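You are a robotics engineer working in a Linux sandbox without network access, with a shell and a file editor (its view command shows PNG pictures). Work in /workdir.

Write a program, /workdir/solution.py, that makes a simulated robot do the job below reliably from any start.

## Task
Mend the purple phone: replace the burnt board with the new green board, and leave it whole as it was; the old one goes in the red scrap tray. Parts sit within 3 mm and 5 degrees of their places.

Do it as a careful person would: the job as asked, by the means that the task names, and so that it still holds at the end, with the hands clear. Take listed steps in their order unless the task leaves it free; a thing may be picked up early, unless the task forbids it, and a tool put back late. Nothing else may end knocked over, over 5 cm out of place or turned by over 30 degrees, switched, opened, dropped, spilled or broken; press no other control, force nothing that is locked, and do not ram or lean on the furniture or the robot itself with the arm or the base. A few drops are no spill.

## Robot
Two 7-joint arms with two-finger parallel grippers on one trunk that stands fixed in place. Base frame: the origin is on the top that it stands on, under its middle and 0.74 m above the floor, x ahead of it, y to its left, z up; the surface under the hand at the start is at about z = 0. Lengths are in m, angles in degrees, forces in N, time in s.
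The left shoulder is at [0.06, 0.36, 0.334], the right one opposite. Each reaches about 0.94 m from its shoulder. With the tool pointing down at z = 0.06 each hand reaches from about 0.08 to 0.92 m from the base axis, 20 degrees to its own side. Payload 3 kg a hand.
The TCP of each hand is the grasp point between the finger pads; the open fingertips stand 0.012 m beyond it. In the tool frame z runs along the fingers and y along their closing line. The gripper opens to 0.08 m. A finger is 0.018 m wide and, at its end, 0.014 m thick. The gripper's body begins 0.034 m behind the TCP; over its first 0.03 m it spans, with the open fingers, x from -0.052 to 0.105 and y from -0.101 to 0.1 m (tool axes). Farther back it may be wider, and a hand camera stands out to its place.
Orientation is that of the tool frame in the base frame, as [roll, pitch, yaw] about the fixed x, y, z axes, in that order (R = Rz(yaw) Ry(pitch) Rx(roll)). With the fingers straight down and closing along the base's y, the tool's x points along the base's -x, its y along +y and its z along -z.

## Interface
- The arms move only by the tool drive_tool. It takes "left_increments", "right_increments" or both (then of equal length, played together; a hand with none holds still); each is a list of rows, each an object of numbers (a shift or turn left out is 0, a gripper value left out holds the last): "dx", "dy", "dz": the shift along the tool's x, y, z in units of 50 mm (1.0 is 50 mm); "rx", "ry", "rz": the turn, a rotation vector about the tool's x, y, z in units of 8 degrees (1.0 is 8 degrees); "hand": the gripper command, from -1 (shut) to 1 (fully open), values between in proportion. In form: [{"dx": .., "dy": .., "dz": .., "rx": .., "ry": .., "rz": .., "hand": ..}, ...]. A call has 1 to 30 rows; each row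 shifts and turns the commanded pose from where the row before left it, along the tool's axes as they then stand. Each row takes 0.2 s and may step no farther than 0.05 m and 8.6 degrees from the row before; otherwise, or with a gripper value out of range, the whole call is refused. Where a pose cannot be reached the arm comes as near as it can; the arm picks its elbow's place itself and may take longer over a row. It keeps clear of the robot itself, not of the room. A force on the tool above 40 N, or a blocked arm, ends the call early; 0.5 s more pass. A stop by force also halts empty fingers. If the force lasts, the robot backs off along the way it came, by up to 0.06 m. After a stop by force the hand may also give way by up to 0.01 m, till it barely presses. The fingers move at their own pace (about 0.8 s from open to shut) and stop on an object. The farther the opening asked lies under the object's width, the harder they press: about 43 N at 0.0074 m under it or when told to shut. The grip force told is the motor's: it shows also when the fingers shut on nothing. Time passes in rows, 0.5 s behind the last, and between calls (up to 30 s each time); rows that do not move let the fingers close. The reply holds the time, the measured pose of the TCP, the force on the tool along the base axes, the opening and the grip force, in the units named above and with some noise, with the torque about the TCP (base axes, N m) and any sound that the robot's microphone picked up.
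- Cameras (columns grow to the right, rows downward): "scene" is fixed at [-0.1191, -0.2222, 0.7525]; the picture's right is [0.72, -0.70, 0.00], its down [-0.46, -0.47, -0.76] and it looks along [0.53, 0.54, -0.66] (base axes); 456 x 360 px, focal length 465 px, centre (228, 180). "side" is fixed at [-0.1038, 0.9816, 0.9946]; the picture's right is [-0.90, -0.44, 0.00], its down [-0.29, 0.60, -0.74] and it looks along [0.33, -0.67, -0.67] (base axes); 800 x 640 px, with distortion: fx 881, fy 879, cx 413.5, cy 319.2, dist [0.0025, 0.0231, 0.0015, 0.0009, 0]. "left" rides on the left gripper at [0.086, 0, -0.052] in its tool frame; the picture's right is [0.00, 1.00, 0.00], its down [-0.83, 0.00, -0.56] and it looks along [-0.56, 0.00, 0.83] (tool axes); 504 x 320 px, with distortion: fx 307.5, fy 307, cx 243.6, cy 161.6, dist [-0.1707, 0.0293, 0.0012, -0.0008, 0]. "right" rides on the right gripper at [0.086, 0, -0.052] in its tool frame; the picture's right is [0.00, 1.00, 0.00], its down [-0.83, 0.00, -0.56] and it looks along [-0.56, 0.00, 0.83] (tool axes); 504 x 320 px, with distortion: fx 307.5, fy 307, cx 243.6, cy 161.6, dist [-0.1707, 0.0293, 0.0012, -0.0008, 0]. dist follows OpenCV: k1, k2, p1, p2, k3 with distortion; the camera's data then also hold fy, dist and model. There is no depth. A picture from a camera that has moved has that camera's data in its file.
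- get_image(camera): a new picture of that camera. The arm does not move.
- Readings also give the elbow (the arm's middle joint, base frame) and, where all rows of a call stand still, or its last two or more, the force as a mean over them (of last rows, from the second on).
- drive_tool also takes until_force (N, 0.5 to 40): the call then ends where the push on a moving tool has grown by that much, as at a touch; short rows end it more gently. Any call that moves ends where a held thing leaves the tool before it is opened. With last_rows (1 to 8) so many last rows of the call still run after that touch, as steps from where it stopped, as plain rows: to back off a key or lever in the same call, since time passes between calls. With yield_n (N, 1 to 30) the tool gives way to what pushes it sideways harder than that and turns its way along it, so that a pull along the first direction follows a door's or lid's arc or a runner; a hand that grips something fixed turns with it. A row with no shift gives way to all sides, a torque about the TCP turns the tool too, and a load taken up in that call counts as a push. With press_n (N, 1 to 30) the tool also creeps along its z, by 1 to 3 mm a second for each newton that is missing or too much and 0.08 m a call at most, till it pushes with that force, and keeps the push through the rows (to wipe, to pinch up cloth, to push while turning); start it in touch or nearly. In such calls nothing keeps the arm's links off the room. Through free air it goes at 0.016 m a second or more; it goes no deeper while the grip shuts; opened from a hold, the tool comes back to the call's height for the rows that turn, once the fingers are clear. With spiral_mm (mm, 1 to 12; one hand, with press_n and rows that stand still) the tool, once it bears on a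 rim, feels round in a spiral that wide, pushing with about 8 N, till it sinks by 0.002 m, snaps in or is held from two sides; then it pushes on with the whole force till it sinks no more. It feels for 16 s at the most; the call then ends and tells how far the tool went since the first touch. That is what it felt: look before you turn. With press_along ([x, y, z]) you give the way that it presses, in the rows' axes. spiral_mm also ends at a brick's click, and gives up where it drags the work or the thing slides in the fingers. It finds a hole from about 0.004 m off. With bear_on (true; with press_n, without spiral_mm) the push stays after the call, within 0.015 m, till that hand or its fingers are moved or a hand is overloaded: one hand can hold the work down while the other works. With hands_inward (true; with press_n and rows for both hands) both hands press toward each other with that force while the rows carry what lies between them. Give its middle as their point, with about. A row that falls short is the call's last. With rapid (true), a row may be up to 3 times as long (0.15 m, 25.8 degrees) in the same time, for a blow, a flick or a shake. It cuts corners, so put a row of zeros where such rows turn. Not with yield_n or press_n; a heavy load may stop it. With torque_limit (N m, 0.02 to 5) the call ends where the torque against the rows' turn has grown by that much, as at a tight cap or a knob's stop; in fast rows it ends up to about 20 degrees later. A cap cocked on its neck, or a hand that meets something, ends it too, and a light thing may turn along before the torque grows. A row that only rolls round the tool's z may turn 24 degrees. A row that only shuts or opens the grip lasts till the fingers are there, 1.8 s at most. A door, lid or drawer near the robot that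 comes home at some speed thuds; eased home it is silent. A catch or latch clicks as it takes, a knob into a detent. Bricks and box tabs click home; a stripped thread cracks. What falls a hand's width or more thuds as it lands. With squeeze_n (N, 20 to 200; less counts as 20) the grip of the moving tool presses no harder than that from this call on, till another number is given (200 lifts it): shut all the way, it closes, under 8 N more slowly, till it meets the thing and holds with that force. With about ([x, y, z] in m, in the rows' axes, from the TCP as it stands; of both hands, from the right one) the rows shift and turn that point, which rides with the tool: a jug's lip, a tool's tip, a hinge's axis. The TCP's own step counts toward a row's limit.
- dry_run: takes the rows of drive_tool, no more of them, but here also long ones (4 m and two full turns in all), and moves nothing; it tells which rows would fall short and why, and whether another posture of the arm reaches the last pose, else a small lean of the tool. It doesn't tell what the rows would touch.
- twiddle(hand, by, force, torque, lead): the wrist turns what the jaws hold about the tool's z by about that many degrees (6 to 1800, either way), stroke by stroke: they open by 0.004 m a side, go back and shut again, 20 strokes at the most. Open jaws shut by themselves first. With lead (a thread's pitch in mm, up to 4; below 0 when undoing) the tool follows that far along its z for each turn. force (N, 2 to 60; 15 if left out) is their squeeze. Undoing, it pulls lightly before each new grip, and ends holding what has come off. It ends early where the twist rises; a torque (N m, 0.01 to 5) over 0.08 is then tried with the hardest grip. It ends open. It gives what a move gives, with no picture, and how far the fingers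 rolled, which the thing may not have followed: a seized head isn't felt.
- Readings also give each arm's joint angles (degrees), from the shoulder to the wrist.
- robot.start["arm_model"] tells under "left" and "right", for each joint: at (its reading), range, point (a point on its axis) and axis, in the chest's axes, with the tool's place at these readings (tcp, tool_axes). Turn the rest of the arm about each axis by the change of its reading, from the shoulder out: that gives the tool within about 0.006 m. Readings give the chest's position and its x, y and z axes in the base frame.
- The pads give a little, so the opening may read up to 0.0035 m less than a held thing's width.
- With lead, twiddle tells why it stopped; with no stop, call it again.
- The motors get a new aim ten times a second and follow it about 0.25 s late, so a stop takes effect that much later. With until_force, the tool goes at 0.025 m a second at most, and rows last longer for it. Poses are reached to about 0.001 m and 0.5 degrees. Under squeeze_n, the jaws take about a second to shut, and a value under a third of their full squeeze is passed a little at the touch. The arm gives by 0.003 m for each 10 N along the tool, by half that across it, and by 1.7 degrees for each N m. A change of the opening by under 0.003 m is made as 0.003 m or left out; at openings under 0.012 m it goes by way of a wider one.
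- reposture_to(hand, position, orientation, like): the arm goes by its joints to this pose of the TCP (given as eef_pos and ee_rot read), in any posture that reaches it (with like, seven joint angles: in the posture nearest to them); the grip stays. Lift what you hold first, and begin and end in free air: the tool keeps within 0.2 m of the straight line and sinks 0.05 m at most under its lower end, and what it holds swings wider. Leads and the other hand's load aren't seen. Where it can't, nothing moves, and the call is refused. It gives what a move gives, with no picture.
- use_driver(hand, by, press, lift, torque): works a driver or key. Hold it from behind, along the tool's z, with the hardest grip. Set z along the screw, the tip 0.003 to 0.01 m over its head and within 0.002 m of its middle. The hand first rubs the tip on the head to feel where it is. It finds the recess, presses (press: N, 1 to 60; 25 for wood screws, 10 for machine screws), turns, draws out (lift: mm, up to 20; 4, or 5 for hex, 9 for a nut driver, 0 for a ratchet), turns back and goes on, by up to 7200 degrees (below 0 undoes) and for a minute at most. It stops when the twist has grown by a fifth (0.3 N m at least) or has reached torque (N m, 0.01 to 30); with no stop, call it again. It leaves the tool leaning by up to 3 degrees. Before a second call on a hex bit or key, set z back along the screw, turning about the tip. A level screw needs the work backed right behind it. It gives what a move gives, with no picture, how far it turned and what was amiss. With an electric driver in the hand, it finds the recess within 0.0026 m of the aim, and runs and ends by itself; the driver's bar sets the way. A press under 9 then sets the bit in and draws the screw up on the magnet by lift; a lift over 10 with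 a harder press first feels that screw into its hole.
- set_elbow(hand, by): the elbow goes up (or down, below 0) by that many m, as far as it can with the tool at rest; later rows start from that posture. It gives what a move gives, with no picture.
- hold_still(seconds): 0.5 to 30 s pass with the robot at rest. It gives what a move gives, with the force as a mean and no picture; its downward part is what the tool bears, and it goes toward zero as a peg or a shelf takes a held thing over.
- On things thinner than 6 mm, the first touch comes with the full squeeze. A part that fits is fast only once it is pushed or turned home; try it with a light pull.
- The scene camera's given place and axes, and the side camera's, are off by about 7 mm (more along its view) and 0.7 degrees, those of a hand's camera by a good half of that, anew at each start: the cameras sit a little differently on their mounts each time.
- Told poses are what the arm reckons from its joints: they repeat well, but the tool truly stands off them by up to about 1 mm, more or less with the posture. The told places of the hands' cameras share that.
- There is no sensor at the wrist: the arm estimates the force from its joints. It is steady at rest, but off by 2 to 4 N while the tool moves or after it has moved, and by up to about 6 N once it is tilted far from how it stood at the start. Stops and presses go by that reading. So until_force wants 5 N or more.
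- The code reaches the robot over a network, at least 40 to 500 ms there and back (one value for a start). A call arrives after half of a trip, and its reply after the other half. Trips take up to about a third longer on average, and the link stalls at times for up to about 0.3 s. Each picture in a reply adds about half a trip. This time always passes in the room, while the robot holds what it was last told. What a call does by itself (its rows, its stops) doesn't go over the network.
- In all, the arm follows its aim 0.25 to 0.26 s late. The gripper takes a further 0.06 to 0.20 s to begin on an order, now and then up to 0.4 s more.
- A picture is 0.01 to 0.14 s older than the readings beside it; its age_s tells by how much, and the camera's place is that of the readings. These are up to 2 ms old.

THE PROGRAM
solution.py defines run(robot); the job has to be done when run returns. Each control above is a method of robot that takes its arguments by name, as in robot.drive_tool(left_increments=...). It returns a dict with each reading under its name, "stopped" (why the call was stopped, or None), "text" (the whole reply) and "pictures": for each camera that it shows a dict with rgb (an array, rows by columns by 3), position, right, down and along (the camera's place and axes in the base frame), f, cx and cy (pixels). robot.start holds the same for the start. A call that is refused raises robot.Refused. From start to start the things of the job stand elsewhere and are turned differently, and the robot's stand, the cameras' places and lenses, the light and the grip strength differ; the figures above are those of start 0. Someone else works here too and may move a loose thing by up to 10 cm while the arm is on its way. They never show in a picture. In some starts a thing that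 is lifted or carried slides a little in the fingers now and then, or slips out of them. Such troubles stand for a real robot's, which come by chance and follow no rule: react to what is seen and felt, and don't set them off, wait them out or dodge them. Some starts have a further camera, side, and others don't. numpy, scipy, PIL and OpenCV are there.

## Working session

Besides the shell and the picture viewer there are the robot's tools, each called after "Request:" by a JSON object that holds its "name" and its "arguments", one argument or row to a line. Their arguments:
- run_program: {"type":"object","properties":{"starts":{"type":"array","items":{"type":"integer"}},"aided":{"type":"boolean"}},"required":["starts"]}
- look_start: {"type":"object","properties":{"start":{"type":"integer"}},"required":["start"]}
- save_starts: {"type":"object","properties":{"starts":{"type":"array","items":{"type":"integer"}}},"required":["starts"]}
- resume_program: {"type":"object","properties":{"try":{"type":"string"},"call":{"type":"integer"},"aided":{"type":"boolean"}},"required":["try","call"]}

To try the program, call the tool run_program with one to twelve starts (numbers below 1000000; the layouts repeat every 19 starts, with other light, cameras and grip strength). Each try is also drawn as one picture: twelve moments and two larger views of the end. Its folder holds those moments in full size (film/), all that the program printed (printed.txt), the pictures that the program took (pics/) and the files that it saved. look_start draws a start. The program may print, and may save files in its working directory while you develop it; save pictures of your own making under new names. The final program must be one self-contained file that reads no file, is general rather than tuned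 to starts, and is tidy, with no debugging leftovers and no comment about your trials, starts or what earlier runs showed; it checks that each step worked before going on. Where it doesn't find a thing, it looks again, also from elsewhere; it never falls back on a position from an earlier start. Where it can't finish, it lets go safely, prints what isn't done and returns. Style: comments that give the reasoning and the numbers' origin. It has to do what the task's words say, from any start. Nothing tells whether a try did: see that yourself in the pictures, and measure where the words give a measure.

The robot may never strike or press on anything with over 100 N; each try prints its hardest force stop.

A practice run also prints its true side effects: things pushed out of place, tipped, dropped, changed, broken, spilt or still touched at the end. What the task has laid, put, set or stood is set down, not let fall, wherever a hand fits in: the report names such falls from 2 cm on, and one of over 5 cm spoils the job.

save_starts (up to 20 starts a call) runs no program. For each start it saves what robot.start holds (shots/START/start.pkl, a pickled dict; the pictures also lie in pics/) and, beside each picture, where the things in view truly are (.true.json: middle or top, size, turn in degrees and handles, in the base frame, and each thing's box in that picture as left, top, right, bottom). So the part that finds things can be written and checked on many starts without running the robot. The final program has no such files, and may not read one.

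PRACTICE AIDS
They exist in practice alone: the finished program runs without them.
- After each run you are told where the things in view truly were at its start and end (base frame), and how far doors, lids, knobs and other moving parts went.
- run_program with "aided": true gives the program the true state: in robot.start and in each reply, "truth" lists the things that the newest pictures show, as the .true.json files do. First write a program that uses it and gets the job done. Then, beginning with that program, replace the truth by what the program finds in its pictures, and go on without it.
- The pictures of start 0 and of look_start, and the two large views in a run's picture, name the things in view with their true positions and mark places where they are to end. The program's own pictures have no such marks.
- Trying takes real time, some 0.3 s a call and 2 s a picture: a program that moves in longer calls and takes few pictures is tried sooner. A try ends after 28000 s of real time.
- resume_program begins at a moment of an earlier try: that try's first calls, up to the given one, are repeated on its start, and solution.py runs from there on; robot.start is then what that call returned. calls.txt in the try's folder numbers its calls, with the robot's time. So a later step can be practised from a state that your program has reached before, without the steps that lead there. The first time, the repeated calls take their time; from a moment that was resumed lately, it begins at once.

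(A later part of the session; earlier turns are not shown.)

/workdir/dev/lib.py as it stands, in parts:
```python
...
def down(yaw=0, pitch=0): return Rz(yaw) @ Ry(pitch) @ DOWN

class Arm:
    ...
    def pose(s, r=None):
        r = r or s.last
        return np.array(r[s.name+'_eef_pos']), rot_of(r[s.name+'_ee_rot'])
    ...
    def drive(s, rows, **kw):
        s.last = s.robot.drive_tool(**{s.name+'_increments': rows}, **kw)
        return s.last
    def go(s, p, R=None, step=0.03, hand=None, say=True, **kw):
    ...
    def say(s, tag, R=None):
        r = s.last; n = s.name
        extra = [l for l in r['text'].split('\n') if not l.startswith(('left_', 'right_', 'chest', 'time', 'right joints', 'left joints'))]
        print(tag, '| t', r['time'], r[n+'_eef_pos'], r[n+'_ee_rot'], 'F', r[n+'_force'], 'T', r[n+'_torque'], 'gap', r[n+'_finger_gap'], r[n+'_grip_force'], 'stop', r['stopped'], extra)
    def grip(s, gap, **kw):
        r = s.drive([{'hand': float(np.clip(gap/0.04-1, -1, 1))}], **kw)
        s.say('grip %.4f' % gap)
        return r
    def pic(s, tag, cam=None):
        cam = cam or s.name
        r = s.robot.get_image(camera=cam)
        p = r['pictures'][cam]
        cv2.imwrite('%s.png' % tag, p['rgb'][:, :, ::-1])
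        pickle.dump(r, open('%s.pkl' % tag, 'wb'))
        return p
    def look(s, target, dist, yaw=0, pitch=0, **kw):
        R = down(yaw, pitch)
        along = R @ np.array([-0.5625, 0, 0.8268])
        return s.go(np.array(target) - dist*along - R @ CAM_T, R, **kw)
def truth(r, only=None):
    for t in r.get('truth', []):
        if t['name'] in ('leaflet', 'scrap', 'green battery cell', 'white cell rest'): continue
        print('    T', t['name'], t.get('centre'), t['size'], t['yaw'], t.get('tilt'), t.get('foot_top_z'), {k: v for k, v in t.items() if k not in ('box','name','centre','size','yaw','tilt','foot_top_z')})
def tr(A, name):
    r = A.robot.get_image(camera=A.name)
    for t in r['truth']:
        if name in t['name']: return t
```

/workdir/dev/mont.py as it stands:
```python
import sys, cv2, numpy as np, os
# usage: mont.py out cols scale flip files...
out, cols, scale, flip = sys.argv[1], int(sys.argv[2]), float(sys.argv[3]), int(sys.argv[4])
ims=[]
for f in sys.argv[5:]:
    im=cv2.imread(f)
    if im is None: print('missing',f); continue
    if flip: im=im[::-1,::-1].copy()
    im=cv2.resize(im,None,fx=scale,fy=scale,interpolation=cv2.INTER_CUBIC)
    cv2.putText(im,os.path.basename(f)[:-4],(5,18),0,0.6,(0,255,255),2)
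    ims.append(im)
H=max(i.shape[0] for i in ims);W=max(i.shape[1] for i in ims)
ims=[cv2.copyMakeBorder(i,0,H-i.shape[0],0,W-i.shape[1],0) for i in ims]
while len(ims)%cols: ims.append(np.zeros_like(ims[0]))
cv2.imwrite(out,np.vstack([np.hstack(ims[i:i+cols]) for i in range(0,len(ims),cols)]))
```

View /workdir/tmp/c.png

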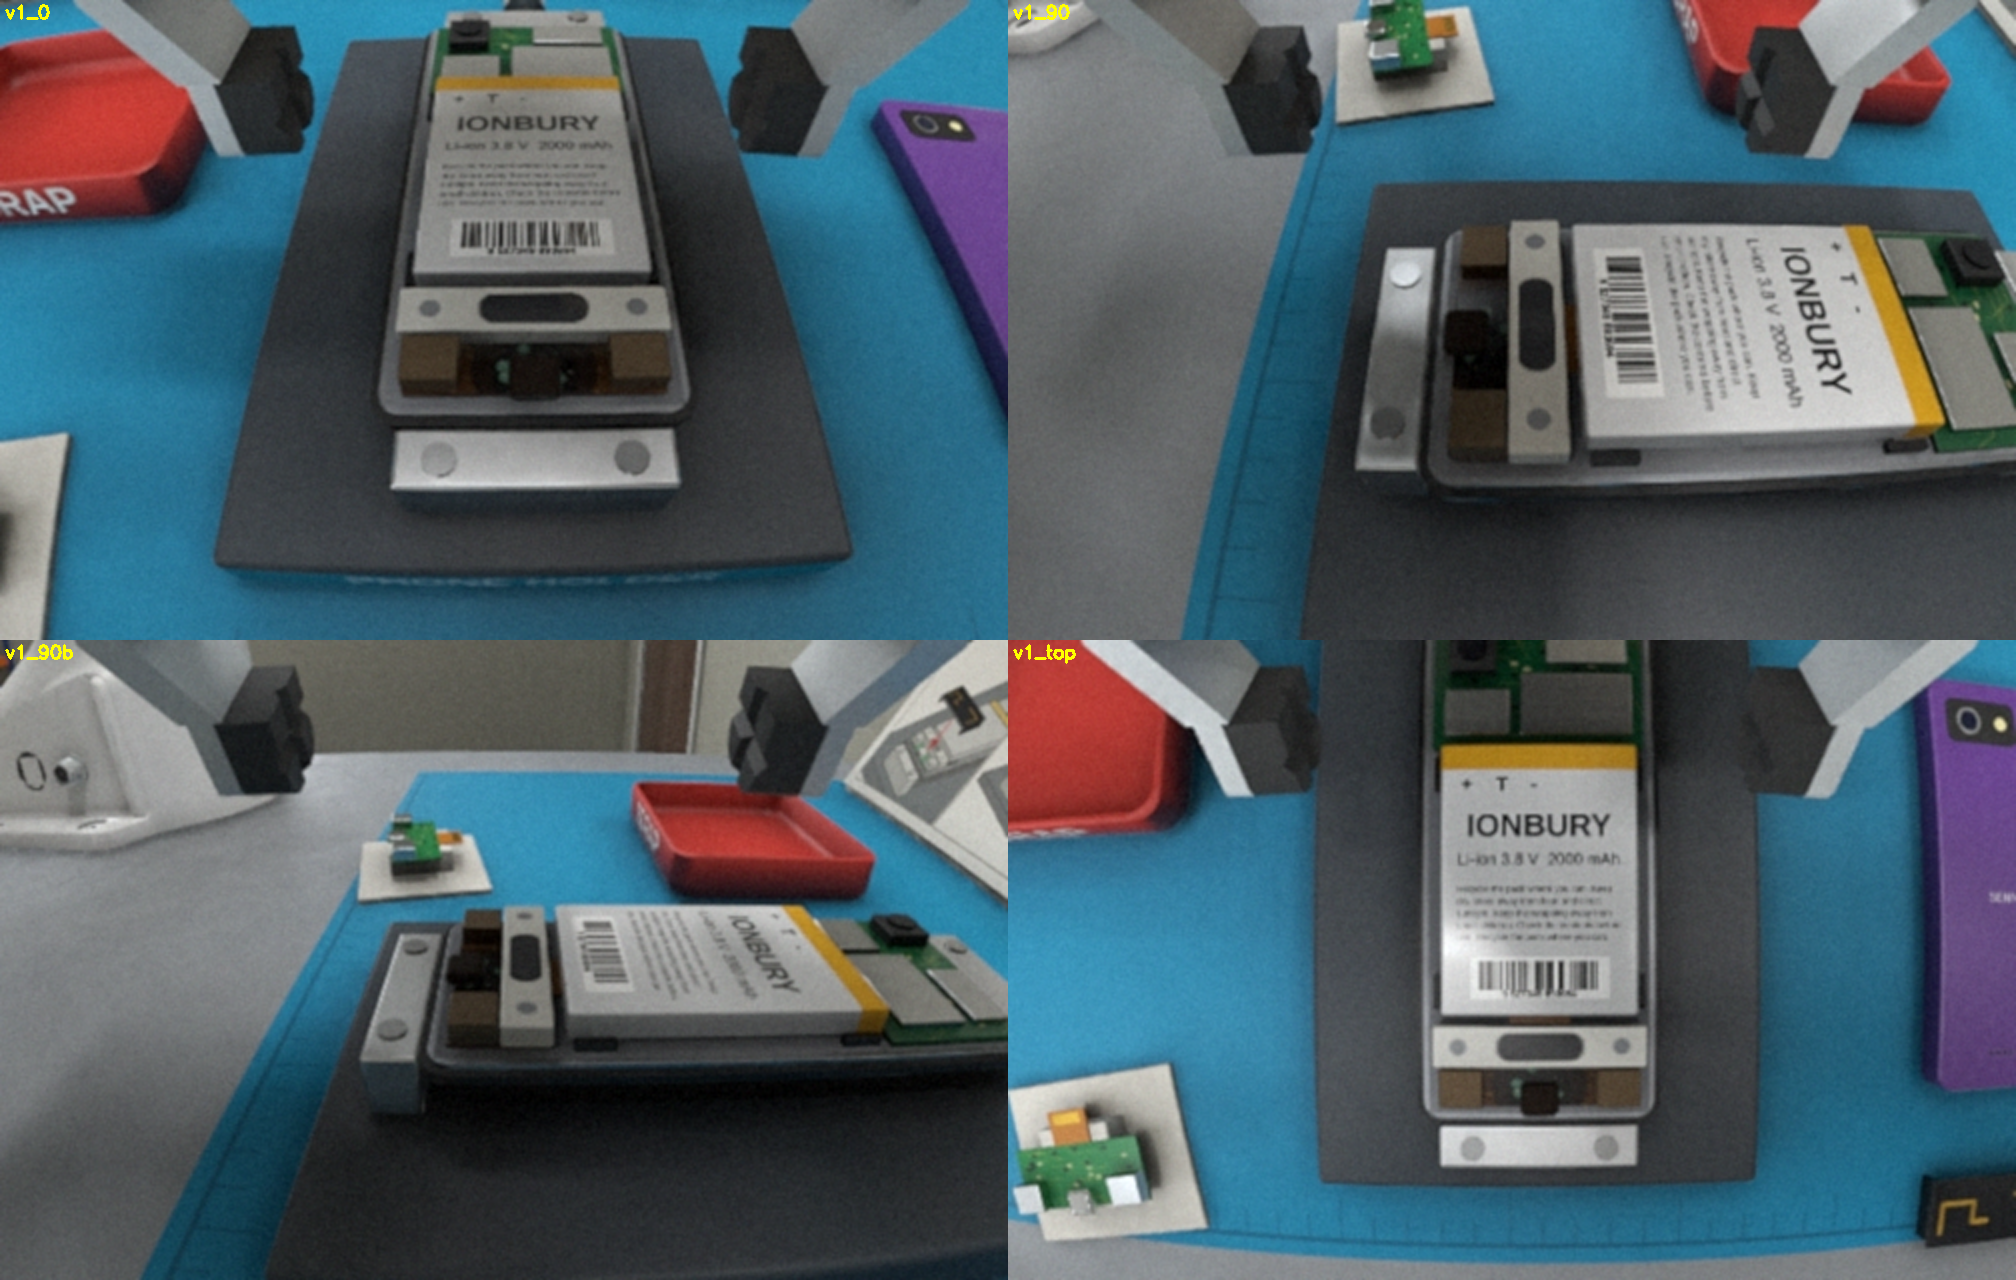

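View /workdir/tmp/d.png

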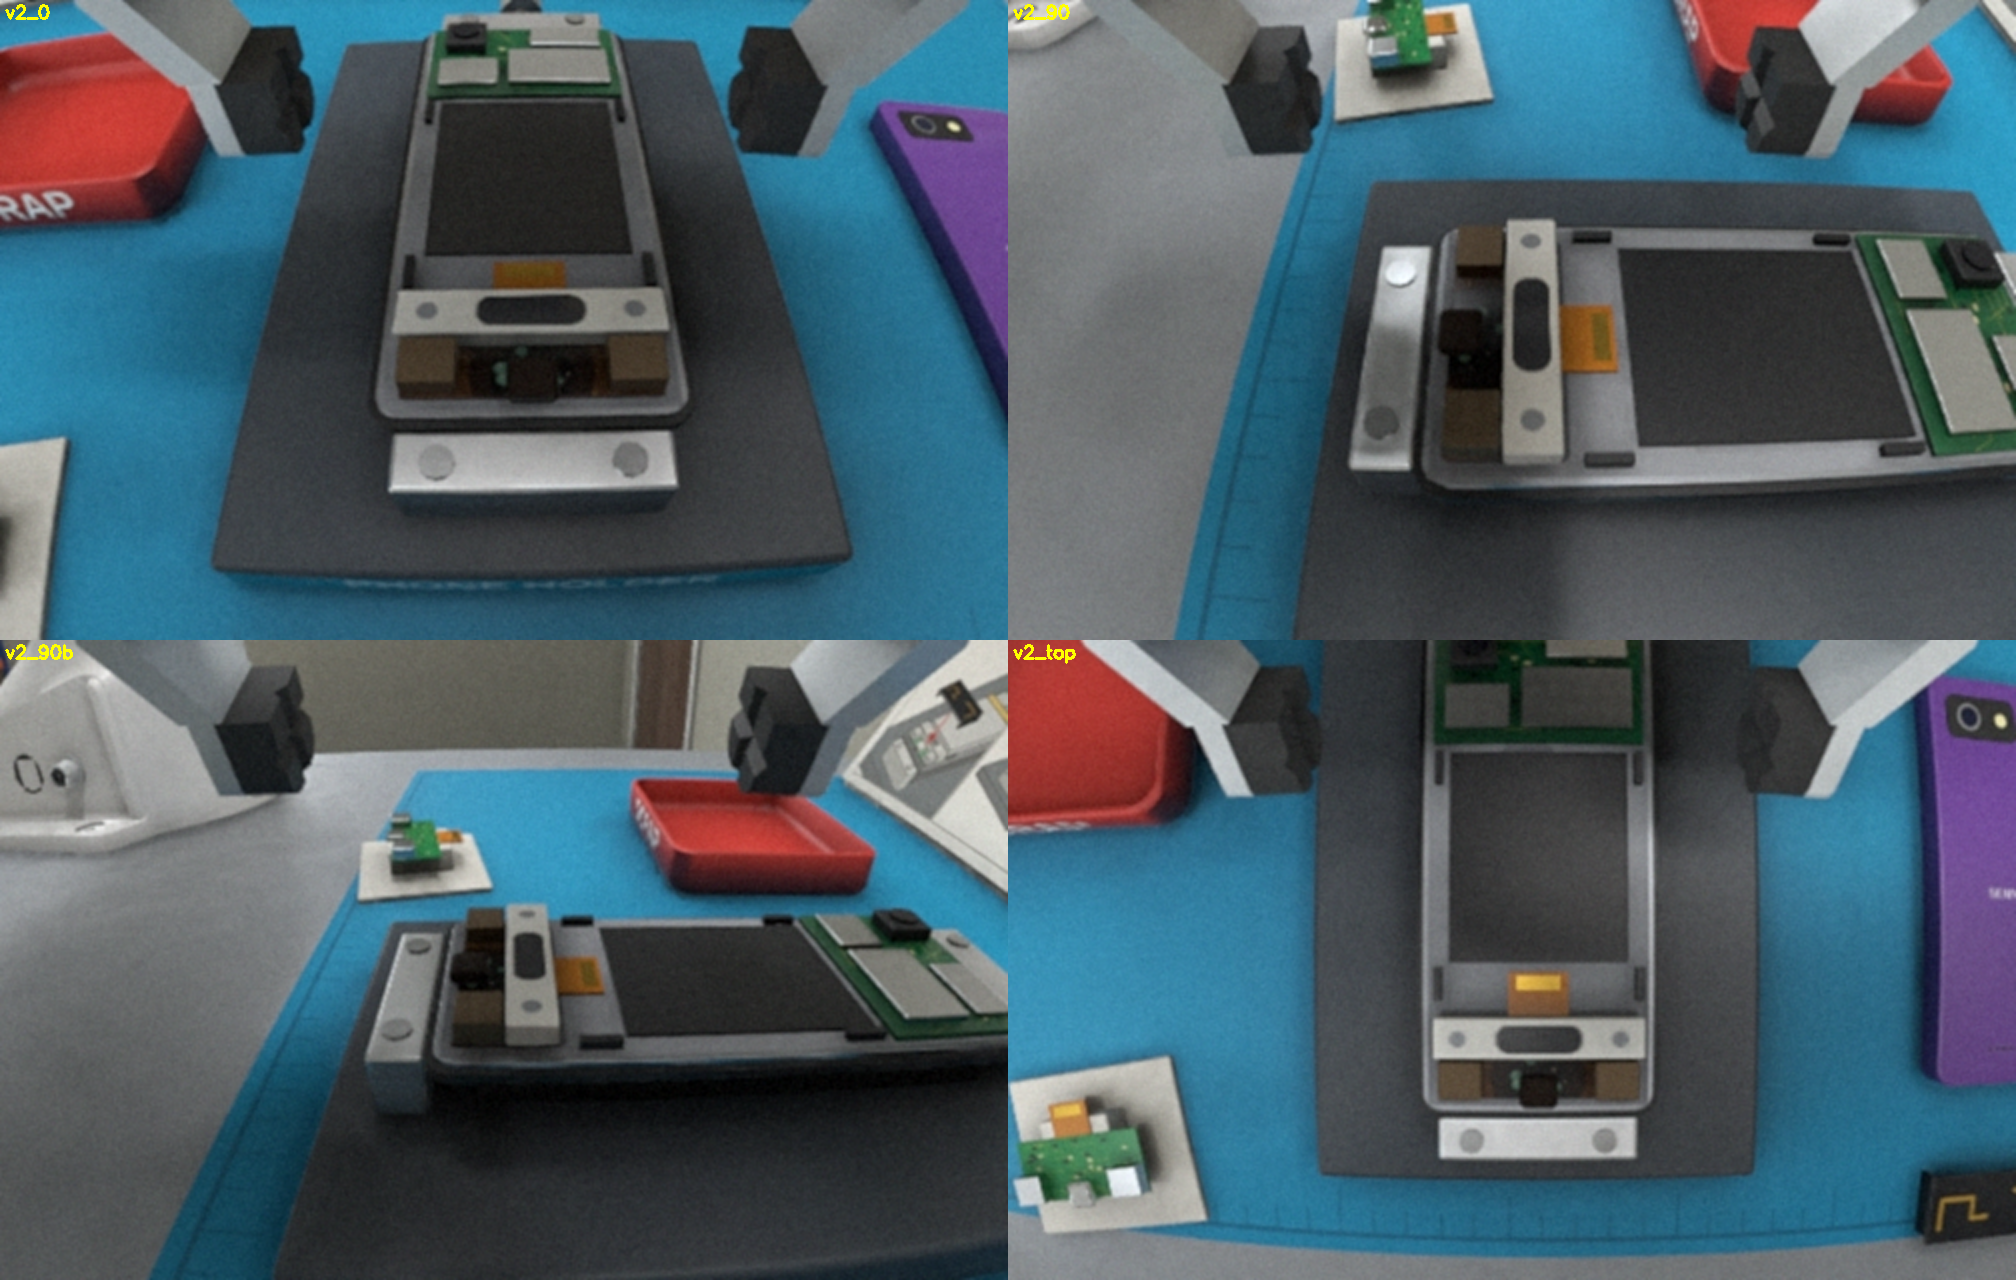

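View /workdir/tmp/e.png

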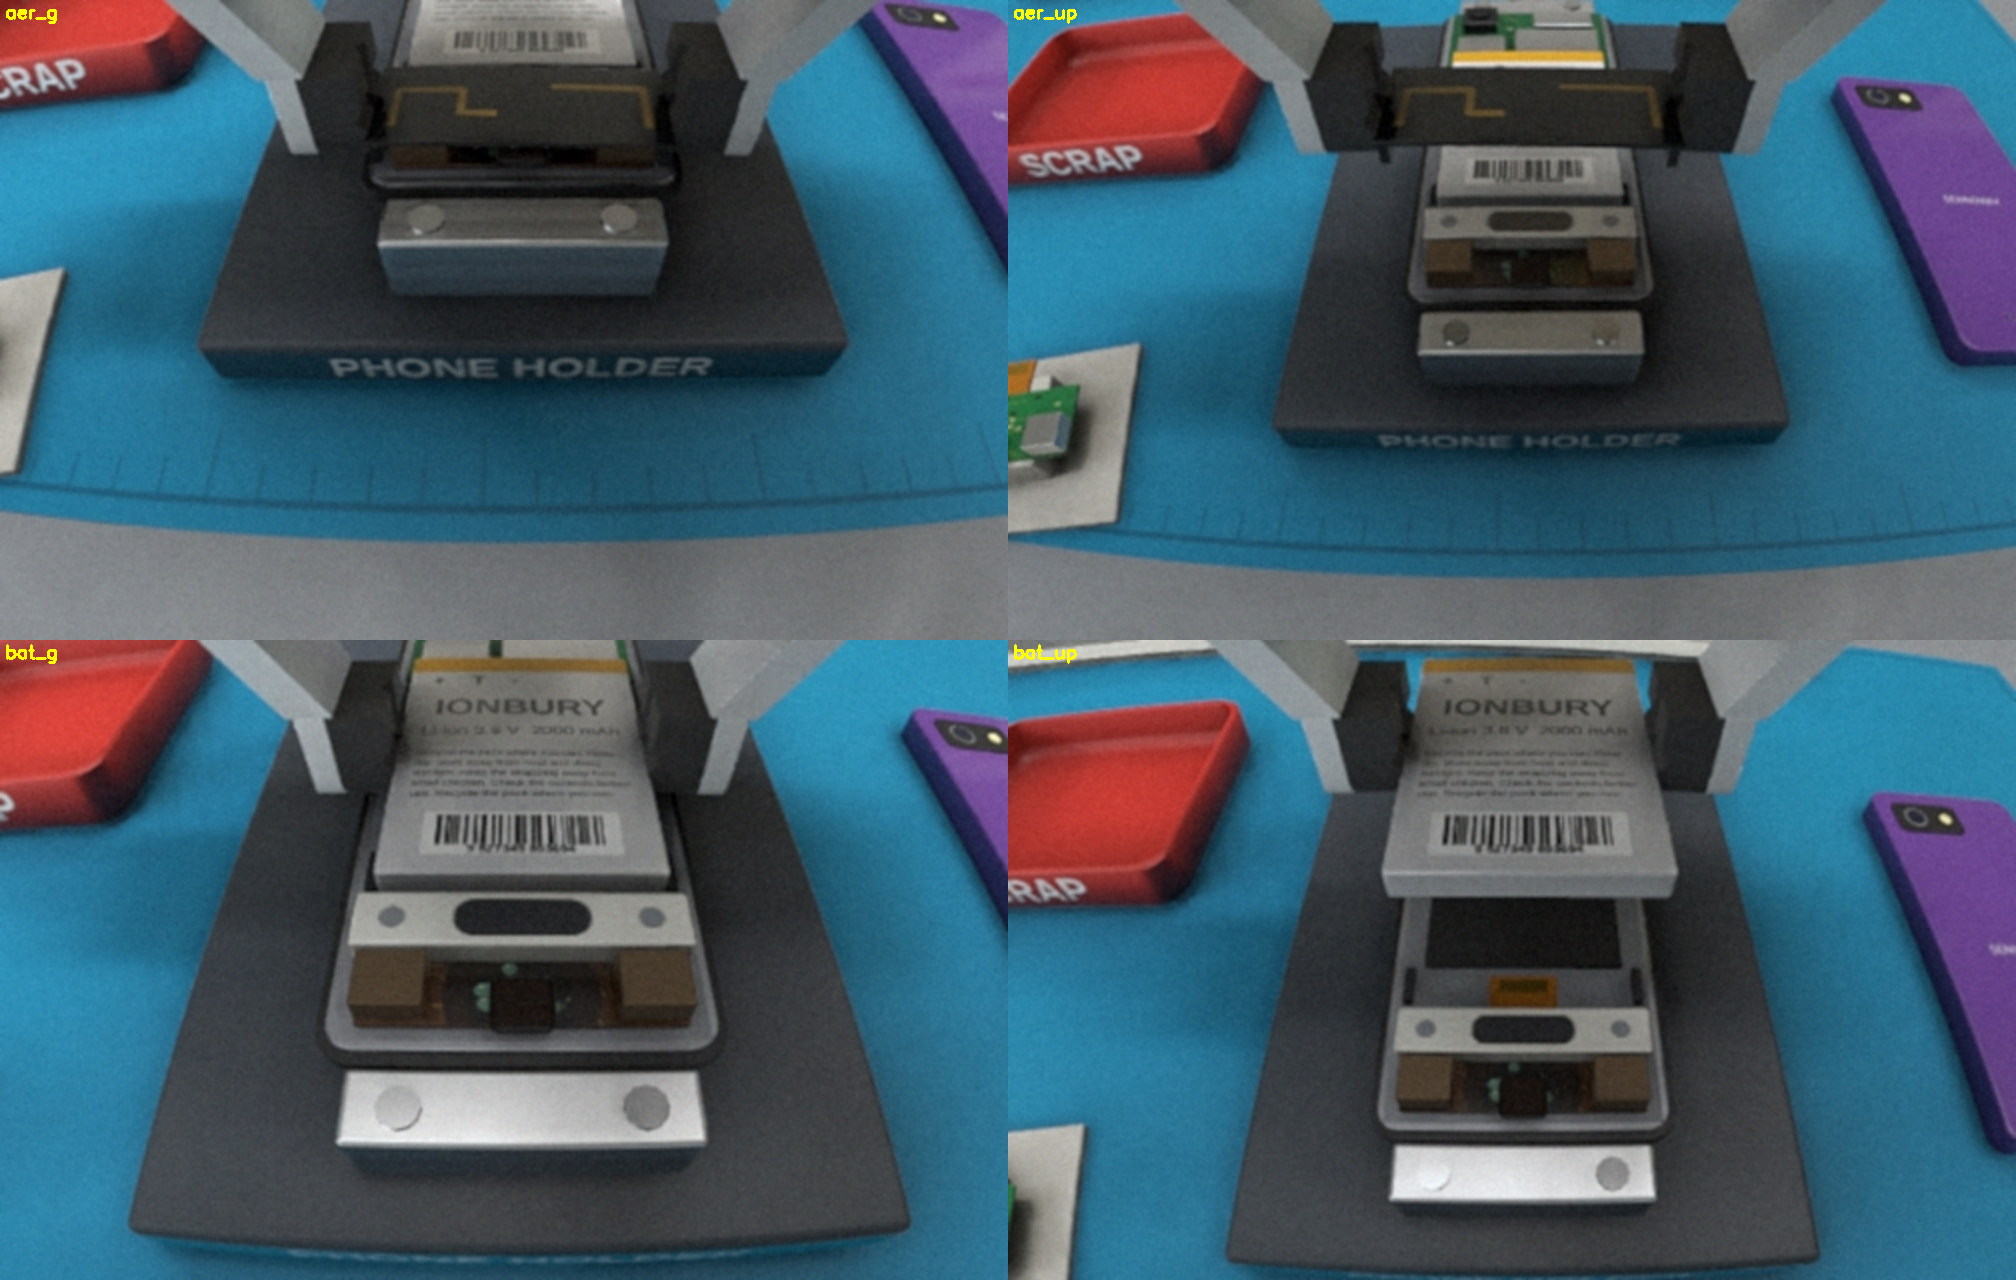

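```bash
cd /workdir; cat >> dev/lib.py <<'EOF'
def fine(A, p, R=None, n=2):
    for i in range(n):
        A.go(p, R, step=0.01, say=False)
    A.say('fine %s' % np.round(p, 4))
def take(A, x, y, z, w, tag, sq=30, yaw=0, n=7):
    R = down(yaw)
    A.go([x, y, 0.08], R, hand=(w+0.014)/0.04-1)
    fine(A, [x, y, z], R)
    A.grip(0.02, squeeze_n=sq)
    A.pic(tag+'_g')
    for i in range(n):
        r = A.drive([{'dz': -0.001/0.05}, {}, {}]); A.say('lift')
        if 'pop' in r['text']: break
    A.go([x, y, 0.08], step=0.01)
    A.pic(tag+'_up'); truth(pickle.load(open(tag+'_up.pkl','rb')))
def put(A, x, y, w):
    A.go([x, y, 0.08])
    A.go([x, y, 0.025])
    A.go([x, y, 0.005], until_force=6, step=0.002)
    A.grip(w+0.012)
    A.go([x, y, 0.08])
def views(A, tag):
    A.go(A.pose()[0], hand=1)
    A.look([0.30, 0.1, 0.035], 0.13, 0, 34); A.pic(tag+'_top')
    truth(pickle.load(open(tag+'_top.pkl','rb')))
    A.look([0.28, 0.1, 0.035], 0.10, 0, 0); A.pic(tag+'_0')
    A.look([0.28, 0.1, 0.035], 0.10, 90, 0); A.pic(tag+'_90')
    A.look([0.28, 0.1, 0.035], 0.12, 90, -25); A.pic(tag+'_90b')
EOF
cat > dev/e4.py <<'EOF'
def run(robot):
    A = Arm(robot, 'right')
    take(A, 0.283, 0.0975, 0.0455, 0.048, 'spk', sq=20)
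    put(A, 0.22, -0.12, 0.048)
    views(A, 'v3')
    t = tr(A, 'burnt')
    take(A, t['centre'][0]-0.007, t['centre'][1], 0.044, 0.046, 'old')
    put(A, 0.375, 0.255, 0.046)
    views(A, 'v4')
    a = np.radians(11)
    take(A, 0.239-0.007*np.cos(a), 0.234-0.007*np.sin(a), 0.026, 0.046, 'new', yaw=11, n=2)
    A.go([0.273, 0.0975, 0.08], down())
    fine(A, [0.273, 0.0975, 0.05], down())
    A.pic('new_over'); truth(pickle.load(open('new_over.pkl','rb')))
EOF
cat dev/lib.py dev/e4.py > solution.py; tail -3 runs/004_start0/calls.txt
```

```text
91 138.9 s get_image
92 141.0 s drive_tool
93 141.3 s get_image
```

Request:
{"name": "resume_program", "arguments": {
  "try": "004_start0",
  "call": 93,
  "aided": true
}}

```text
start 0: the program ran to its end; ended at 255 s after 64 calls; force stops 0; side effects: none; picture: runs/005_start0/film.png
truly, at the start (base frame, m): new green board middle [0.239, 0.234, 0.016], turned -79.0 degrees; purple back cover middle [0.325, 0.1, 0.035], turned -90.0 degrees; scrap top [0.38, 0.255, 0.004], turned -90.0 degrees; leaflet middle [0.582, 0.171, 0.133], turned -93.0 degrees; red scrap tray middle [0.38, 0.255, 0.01], turned -90.0 degrees; clamped phone middle [0.329, 0.1, 0.019], turned -90.0 degrees; port board rest middle [0.237, 0.234, 0.007], turned -79.0 degrees
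truly, at the end (base frame, m): new green board middle [0.239, 0.234, 0.016], turned -79.0 degrees; silver battery pack middle [0.34, -0.14, 0.003], turned -90.0 degrees; black aerial cover middle [0.221, -0.051, 0.004], turned -91.0 degrees; purple back cover middle [0.324, -0.05, 0.005], turned -90.0 degrees; burnt board middle [0.358, 0.151, 0.018], turned -85.0 degrees; scrap top [0.38, 0.255, 0.004], turned -90.0 degrees; clamped phone middle [0.328, 0.098, 0.019], turned -89.0 degrees; port board rest middle [0.237, 0.234, 0.007], turned -79.0 degrees; red scrap tray middle [0.38, 0.255, 0.01], turned -90.0 degrees; leaflet middle [0.582, 0.171, 0.133], turned -93.0 degrees; green battery cell middle [0.286, -0.305, 0.013], turned -90.0 degrees; green battery cell middle [0.248, -0.305, 0.013], turned -90.0 degrees; white cell rest middle [0.305, -0.305, 0.003], turned -90.0 degrees; green battery cell middle [0.324, -0.305, 0.013], turned -90.0 degrees
 is at the shoulder); short by 0.01 m and 5.0 degrees)']
grip 0.0200 | t 243.9 [0.2628, 0.1455, 0.0835] [175.9, 16.1, -119.8] F [-0.2, -0.4, -0.3] T [0.05, 0.0, -0.17] gap 0.0198 0.1 stop None []
lift | t 245.8 [0.2626, 0.1454, 0.0845] [175.9, 16.1, -119.8] F [0.0, -0.5, -0.7] T [0.1, 0.03, -0.1] gap 0.0198 0.1 stop None []
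lift | t 247.2 [0.2628, 0.1456, 0.0856] [175.9, 16.1, -119.8] F [-0.1, 0.0, -1.2] T [0.0, 0.09, -0.11] gap 0.0198 0.2 stop None []
go [0.2321 0.2327 0.08  ] | t 248.2 [0.262, 0.1462, 0.0854] [175.9, 16.1, -119.8] F [0.4, -0.3, -1.1] T [0.13, 0.02, -0.1] gap 0.0198 0.2 stop None ['right hand out of reach, approached as far as the arm can: row 1 (row 1: joint 1, 2 at its end (1 is at the shoulder); short by 0.008 m and 0.0 degrees)']
    T new green board [0.239, 0.234, 0.016] [0.046, 0.032, 0.006] -79.0 0 [0.013, 0.019] {}
    T silver battery pack [0.34, -0.14, 0.003] [0.044, 0.061, 0.006] -90.0 0 [0.0, 0.006] {}
    T black aerial cover [0.221, -0.051, 0.004] [0.053, 0.022, 0.007] -91.0 0 [0.0, 0.007] {}
    T purple back cover [0.324, -0.05, 0.005] [0.058, 0.126, 0.01] -90.0 0 [0.0, 0.01] {}
    T burnt board [0.358, 0.151, 0.018] [0.046, 0.032, 0.006] -85.0 0 [0.015, 0.021] {}
    T clamped phone [0.328, 0.098, 0.019] [0.12, 0.178, 0.038] -89.0 0 [0.0, 0.038] {}
    T port board rest [0.237, 0.234, 0.007] [0.064, 0.052, 0.013] -79.0 0 [0.0, 0.013] {}
    T red scrap tray [0.38, 0.255, 0.01] [0.11, 0.085, 0.02] -90.0 0 [0.0, 0.02] {}
go [0.273  0.0975 0.08  ] | t 251.3 [0.2731, 0.0973, 0.0804] [179.6, -0.2, 179.9] F [-0.2, 1.8, 0.1] T [-0.3, 0.04, 0.0] gap 0.0198 0.0 stop None []
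fine [0.273  0.0975 0.05  ] | t 253.9 [0.2732, 0.0968, 0.0493] [-180.0, 0.2, -179.9] F [1.0, 0.3, 1.3] T [-0.12, 0.13, 0.08] gap 0.0198 0.0 stop None []
    T new green board [0.239, 0.234, 0.016] [0.046, 0.032, 0.006] -79.0 0 [0.013, 0.019] {}
    T silver battery pack [0.34, -0.14, 0.003] [0.044, 0.061, 0.006] -90.0 0 [0.0, 0.006] {}
    T black aerial cover [0.221, -0.051, 0.004] [0.053, 0.022, 0.007] -91.0 0 [0.0, 0.007] {}
    T purple back cover [0.324, -0.05, 0.005] [0.058, 0.126, 0.01] -90.0 0 [0.0, 0.01] {}
    T burnt board [0.358, 0.151, 0.018] [0.046, 0.032, 0.006] -85.0 0 [0.015, 0.021] {}
    T clamped phone [0.328, 0.098, 0.019] [0.12, 0.178, 0.038] -89.0 0 [0.0, 0.038] {}
    T port board rest [0.237, 0.234, 0.007] [0.064, 0.052, 0.013] -79.0 0 [0.0, 0.013] {}
    T red scrap tray [0.38, 0.255, 0.01] [0.11, 0.085, 0.02] -90.0 0 [0.0, 0.02] {}
```

```bash
cd /workdir; d=runs/005_start0; grep -v "^    T" $d/printed.txt | cut -c1-330 ; python3 dev/mont.py tmp/c.png 2 2 1 $d/v3_*.png; python3 dev/mont.py tmp/e.png 2 2 1 $d/spk*.png $d/old*.png; python3 - <<'EOF'
import pickle,glob
for f in sorted(glob.glob('/workdir/runs/00[2345]_start0/*.pkl')):
    r=pickle.load(open(f,'rb')); print(f[14:], r['time'], r['right_eef_pos'], r['right_joint angles'])
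EOF
```

```text
go [0.283  0.0975 0.08  ] | t 145.0 [0.2827, 0.0978, 0.0799] [179.8, 0.0, -179.9] F [-0.3, -1.2, 0.1] T [0.06, 0.02, 0.03] gap 0.0619 0.0 stop None []
fine [0.283  0.0975 0.0455] | t 147.6 [0.2832, 0.0973, 0.0454] [-179.5, 0.0, 179.7] F [-1.2, 0.5, 0.6] T [-0.11, -0.05, -0.01] gap 0.0619 0.1 stop None []
grip 0.0200 | t 149.5 [0.283, 0.0977, 0.0457] [-179.8, 0.0, 179.9] F [-0.9, 3.9, 0.0] T [0.07, -0.14, 0.01] gap 0.049 17.2 stop None []
lift | t 151.9 [0.2829, 0.0971, 0.0462] [-179.8, 0.0, 179.9] F [-0.6, 0.0, -0.1] T [-0.07, -0.05, 0.06] gap 0.0475 17.9 stop None ['heard: pop']
go [0.283  0.0975 0.08  ] | t 153.5 [0.2827, 0.097, 0.0802] [-179.8, 0.0, 179.9] F [0.4, 0.9, -1.3] T [-0.14, -0.05, -0.21] gap 0.0475 17.8 stop None []
go [ 0.22 -0.12  0.08] | t 156.7 [0.2193, -0.1186, 0.0808] [-179.8, -0.1, 179.6] F [0.3, 1.0, -0.9] T [-0.02, 0.13, -0.03] gap 0.0475 17.3 stop None []
go [ 0.22  -0.12   0.025] | t 158.1 [0.22, -0.1187, 0.0695] [-179.5, 0.1, 179.6] F [-0.2, 0.0, 0.1] T [-0.04, 0.01, 0.06] gap 0.0475 17.7 stop None ['right hand out of reach, approached as far as the arm can: row 1 (row 1: joint 4 at its end (1 is at the shoulder); short by 0.016 m and 0.0 degrees)']
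go [ 0.22  -0.12   0.005] | t 166.3 [0.2198, -0.1188, 0.0695] [-179.4, 0.1, 179.6] F [-0.1, -0.1, 0.2] T [-0.03, 0.02, 0.05] gap 0.0475 17.7 stop None []
grip 0.0600 | t 167.6 [0.2198, -0.119, 0.0689] [-179.4, 0.1, 179.6] F [-0.2, -0.1, 0.2] T [0.0, 0.09, 0.04] gap 0.0605 0.2 stop None []
go [ 0.22 -0.12  0.08] | t 168.7 [0.2202, -0.1206, 0.0807] [-179.7, -0.1, 179.7] F [-0.5, -0.7, -1.4] T [-0.03, 0.06, -0.12] gap 0.0605 0.0 stop None []
go [ 0.2202 -0.1206  0.0807] | t 169.9 [0.2201, -0.1208, 0.0805] [-179.7, -0.2, 179.6] F [-0.5, -0.5, -1.5] T [-0.06, 0.06, -0.13] gap 0.08 0.1 stop None []
go [0.3417 0.1    0.0738] | t 173.3 [0.3414, 0.1009, 0.0729] [-179.8, -34.0, 179.9] F [0.3, -1.4, -1.0] T [0.06, 0.2, -0.09] gap 0.08 0.2 stop None []
go [0.3098 0.1    0.0657] | t 175.6 [0.3099, 0.1001, 0.0662] [179.9, 0.3, -179.8] F [1.1, 0.0, 0.9] T [0.01, 0.25, -0.04] gap 0.08 0.1 stop None []
go [0.28   0.1298 0.0657] | t 177.7 [0.3032, 0.1052, 0.0667] [179.8, 0.0, -159.3] F [1.2, -0.5, -0.7] T [0.12, 0.12, -0.05] gap 0.08 0.0 stop None ['right hand out of reach, approached as far as the arm can: row 4 (row 4: joint 1, 2 at its end (1 is at the shoulder); short by 0.005 m and 7.0 degrees)']
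go [0.28   0.0968 0.0856] | t 181.2 [0.2803, 0.0968, 0.0857] [-179.8, 25.0, -89.8] F [1.9, 1.0, -0.7] T [0.06, 0.18, -0.13] gap 0.08 0.0 stop None []
go [0.273 0.097 0.08 ] | t 185.8 [0.273, 0.0964, 0.0795] [179.7, -0.1, 179.9] F [1.1, 0.2, 0.1] T [-0.09, 0.25, 0.08] gap 0.06 0.1 stop None []
fine [0.273 0.097 0.044] | t 188.5 [0.2725, 0.0971, 0.0444] [-179.9, 0.1, 179.9] F [0.4, -0.2, 2.0] T [0.05, 0.05, 0.2] gap 0.06 0.0 stop None []
grip 0.0200 | t 190.1 [0.2725, 0.0971, 0.0443] [-179.9, 0.1, -179.6] F [0.4, 0.0, 2.1] T [-0.02, 0.03, 0.2] gap 0.045 26.3 stop None []
lift | t 192.8 [0.2725, 0.0971, 0.0443] [-179.9, 0.1, -179.2] F [0.8, 0.5, -0.7] T [-0.03, 0.02, 0.44] gap 0.045 25.2 stop None []
lift | t 194.2 [0.2724, 0.0971, 0.0443] [-179.9, 0.1, -179.1] F [-0.6, 3.8, -4.1] T [-0.06, 0.02, 0.43] gap 0.045 25.9 stop None []
lift | t 196.4 [0.2729, 0.0968, 0.0472] [-179.9, 0.1, -179.6] F [-0.1, 0.8, 0.9] T [0.09, 0.22, 0.03] gap 0.045 25.8 stop None ['heard: pop']
go [0.273 0.097 0.08 ] | t 198.0 [0.2734, 0.0967, 0.08] [-179.9, 0.1, -179.6] F [-0.3, 0.1, -1.1] T [-0.04, -0.03, -0.24] gap 0.045 25.4 stop None []
go [0.375 0.255 0.08 ] | t 199.5 [0.2762, 0.0991, 0.0801] [-179.9, 0.0, 179.9] F [-1.5, 0.0, -1.1] T [-0.09, -0.18, -0.05] gap 0.045 25.2 stop None ['right hand out of reach, approached as far as the arm can: row 1 (row 1: joint 1, 2 at its end (1 is at the shoulder); short by 0.024 m and 0.0 degrees)']
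go [0.375 0.255 0.025] | t 200.5 [0.2761, 0.099, 0.0802] [-179.9, 0.0, 179.9] F [-1.3, 0.0, -1.0] T [-0.1, -0.17, -0.02] gap 0.045 25.2 stop None ['right hand out of reach, approached as far as the arm can: row 1 (row 1: joint 1, 2 at its end (1 is at the shoulder); short by 0.028 m and 0.0 degrees)']
go [0.375 0.255 0.005] | t 224.0 [0.3556, 0.1308, 0.0642] [174.4, -2.2, 175.0] F [-0.7, -1.2, 0.2] T [-0.04, 0.05, -0.08] gap 0.045 25.7 stop None []
grip 0.0580 | t 225.2 [0.3555, 0.1308, 0.0642] [174.4, -2.2, 175.0] F [-0.7, -1.1, 0.3] T [-0.04, 0.04, -0.06] gap 0.0579 0.0 stop None []
go [0.375 0.255 0.08 ] | t 226.2 [0.3555, 0.1308, 0.0642] [174.4, -2.2, 175.0] F [-0.7, -1.1, 0.4] T [-0.02, 0.02, -0.07] gap 0.0579 0.1 stop None ['right hand out of reach, approached as far as the arm can: row 1 (row 1: joint 1, 2 at its end (1 is at the shoulder); short by 0.025 m and 0.0 degrees)']
go [0.3555 0.1308 0.0642] | t 227.7 [0.3555, 0.1308, 0.0642] [174.4, -2.2, 175.0] F [-0.7, -1.2, 0.3] T [-0.05, 0.02, -0.06] gap 0.0798 0.1 stop None []
go [0.3417 0.1    0.0738] | t 229.5 [0.3422, 0.1001, 0.0741] [179.6, -34.1, -179.9] F [0.3, 0.5, -1.1] T [-0.05, 0.23, 0.07] gap 0.0798 0.0 stop None []
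go [0.3098 0.1    0.0657] | t 231.8 [0.3104, 0.1003, 0.065] [-180.0, 0.0, -180.0] F [0.0, 0.4, 0.1] T [0.03, 0.03, -0.07] gap 0.0798 0.0 stop None []
go [0.28   0.1298 0.0657] | t 233.8 [0.3043, 0.1046, 0.0655] [179.8, -0.2, -162.8] F [1.0, -0.3, 0.0] T [0.12, 0.08, 0.03] gap 0.0798 0.0 stop None ['right hand out of reach, approached as far as the arm can: row 3 (row 3: joint 1, 2 at its end (1 is at the shoulder); short by 0.003 m and 4.0 degrees)']
go [0.28   0.0968 0.0856] | t 237.3 [0.28, 0.0963, 0.0859] [-179.6, 25.0, -90.0] F [1.0, 0.7, -1.6] T [0.03, 0.13, 0.03] gap 0.0798 0.0 stop None []
go [0.2321 0.2327 0.08  ] | t 239.6 [0.2625, 0.1455, 0.083] [175.9, 16.2, -119.7] F [-0.2, -0.6, 0.1] T [0.07, -0.07, -0.01] gap 0.0598 0.0 stop None ['right hand out of reach, approached as far as the arm can: row 5 (row 5: joint 1, 2 at its end (1 is at the shoulder); short by 0.008 m and 4.0 degrees)']
fine [0.2321 0.2327 0.026 ] | t 241.7 [0.2628, 0.1455, 0.083] [175.9, 16.1, -119.8] F [-0.3, -0.3, -0.1] T [0.01, -0.06, 0.02] gap 0.0598 0.0 stop None ['right hand out of reach, approached as far as the arm can: row 1 (row 1: joint 1, 2 at its end (1 is at the shoulder); short by 0.01 m and 5.0 degrees)']
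grip 0.0200 | t 243.9 [0.2628, 0.1455, 0.0835] [175.9, 16.1, -119.8] F [-0.2, -0.4, -0.3] T [0.05, 0.0, -0.17] gap 0.0198 0.1 stop None []
lift | t 245.8 [0.2626, 0.1454, 0.0845] [175.9, 16.1, -119.8] F [0.0, -0.5, -0.7] T [0.1, 0.03, -0.1] gap 0.0198 0.1 stop None []
lift | t 247.2 [0.2628, 0.1456, 0.0856] [175.9, 16.1, -119.8] F [-0.1, 0.0, -1.2] T [0.0, 0.09, -0.11] gap 0.0198 0.2 stop None []
go [0.2321 0.2327 0.08  ] | t 248.2 [0.262, 0.1462, 0.0854] [175.9, 16.1, -119.8] F [0.4, -0.3, -1.1] T [0.13, 0.02, -0.1] gap 0.0198 0.2 stop None ['right hand out of reach, approached as far as the arm can: row 1 (row 1: joint 1, 2 at its end (1 is at the shoulder); short by 0.008 m and 0.0 degrees)']
go [0.273  0.0975 0.08  ] | t 251.3 [0.2731, 0.0973, 0.0804] [179.6, -0.2, 179.9] F [-0.2, 1.8, 0.1] T [-0.3, 0.04, 0.0] gap 0.0198 0.0 stop None []
fine [0.273  0.0975 0.05  ] | t 253.9 [0.2732, 0.0968, 0.0493] [-180.0, 0.2, -179.9] F [1.0, 0.3, 1.3] T [-0.12, 0.13, 0.08] gap 0.0198 0.0 stop None []Traceback (most recent call last):
  File "<stdin>", line 3, in <module>
KeyError: 'time'
```

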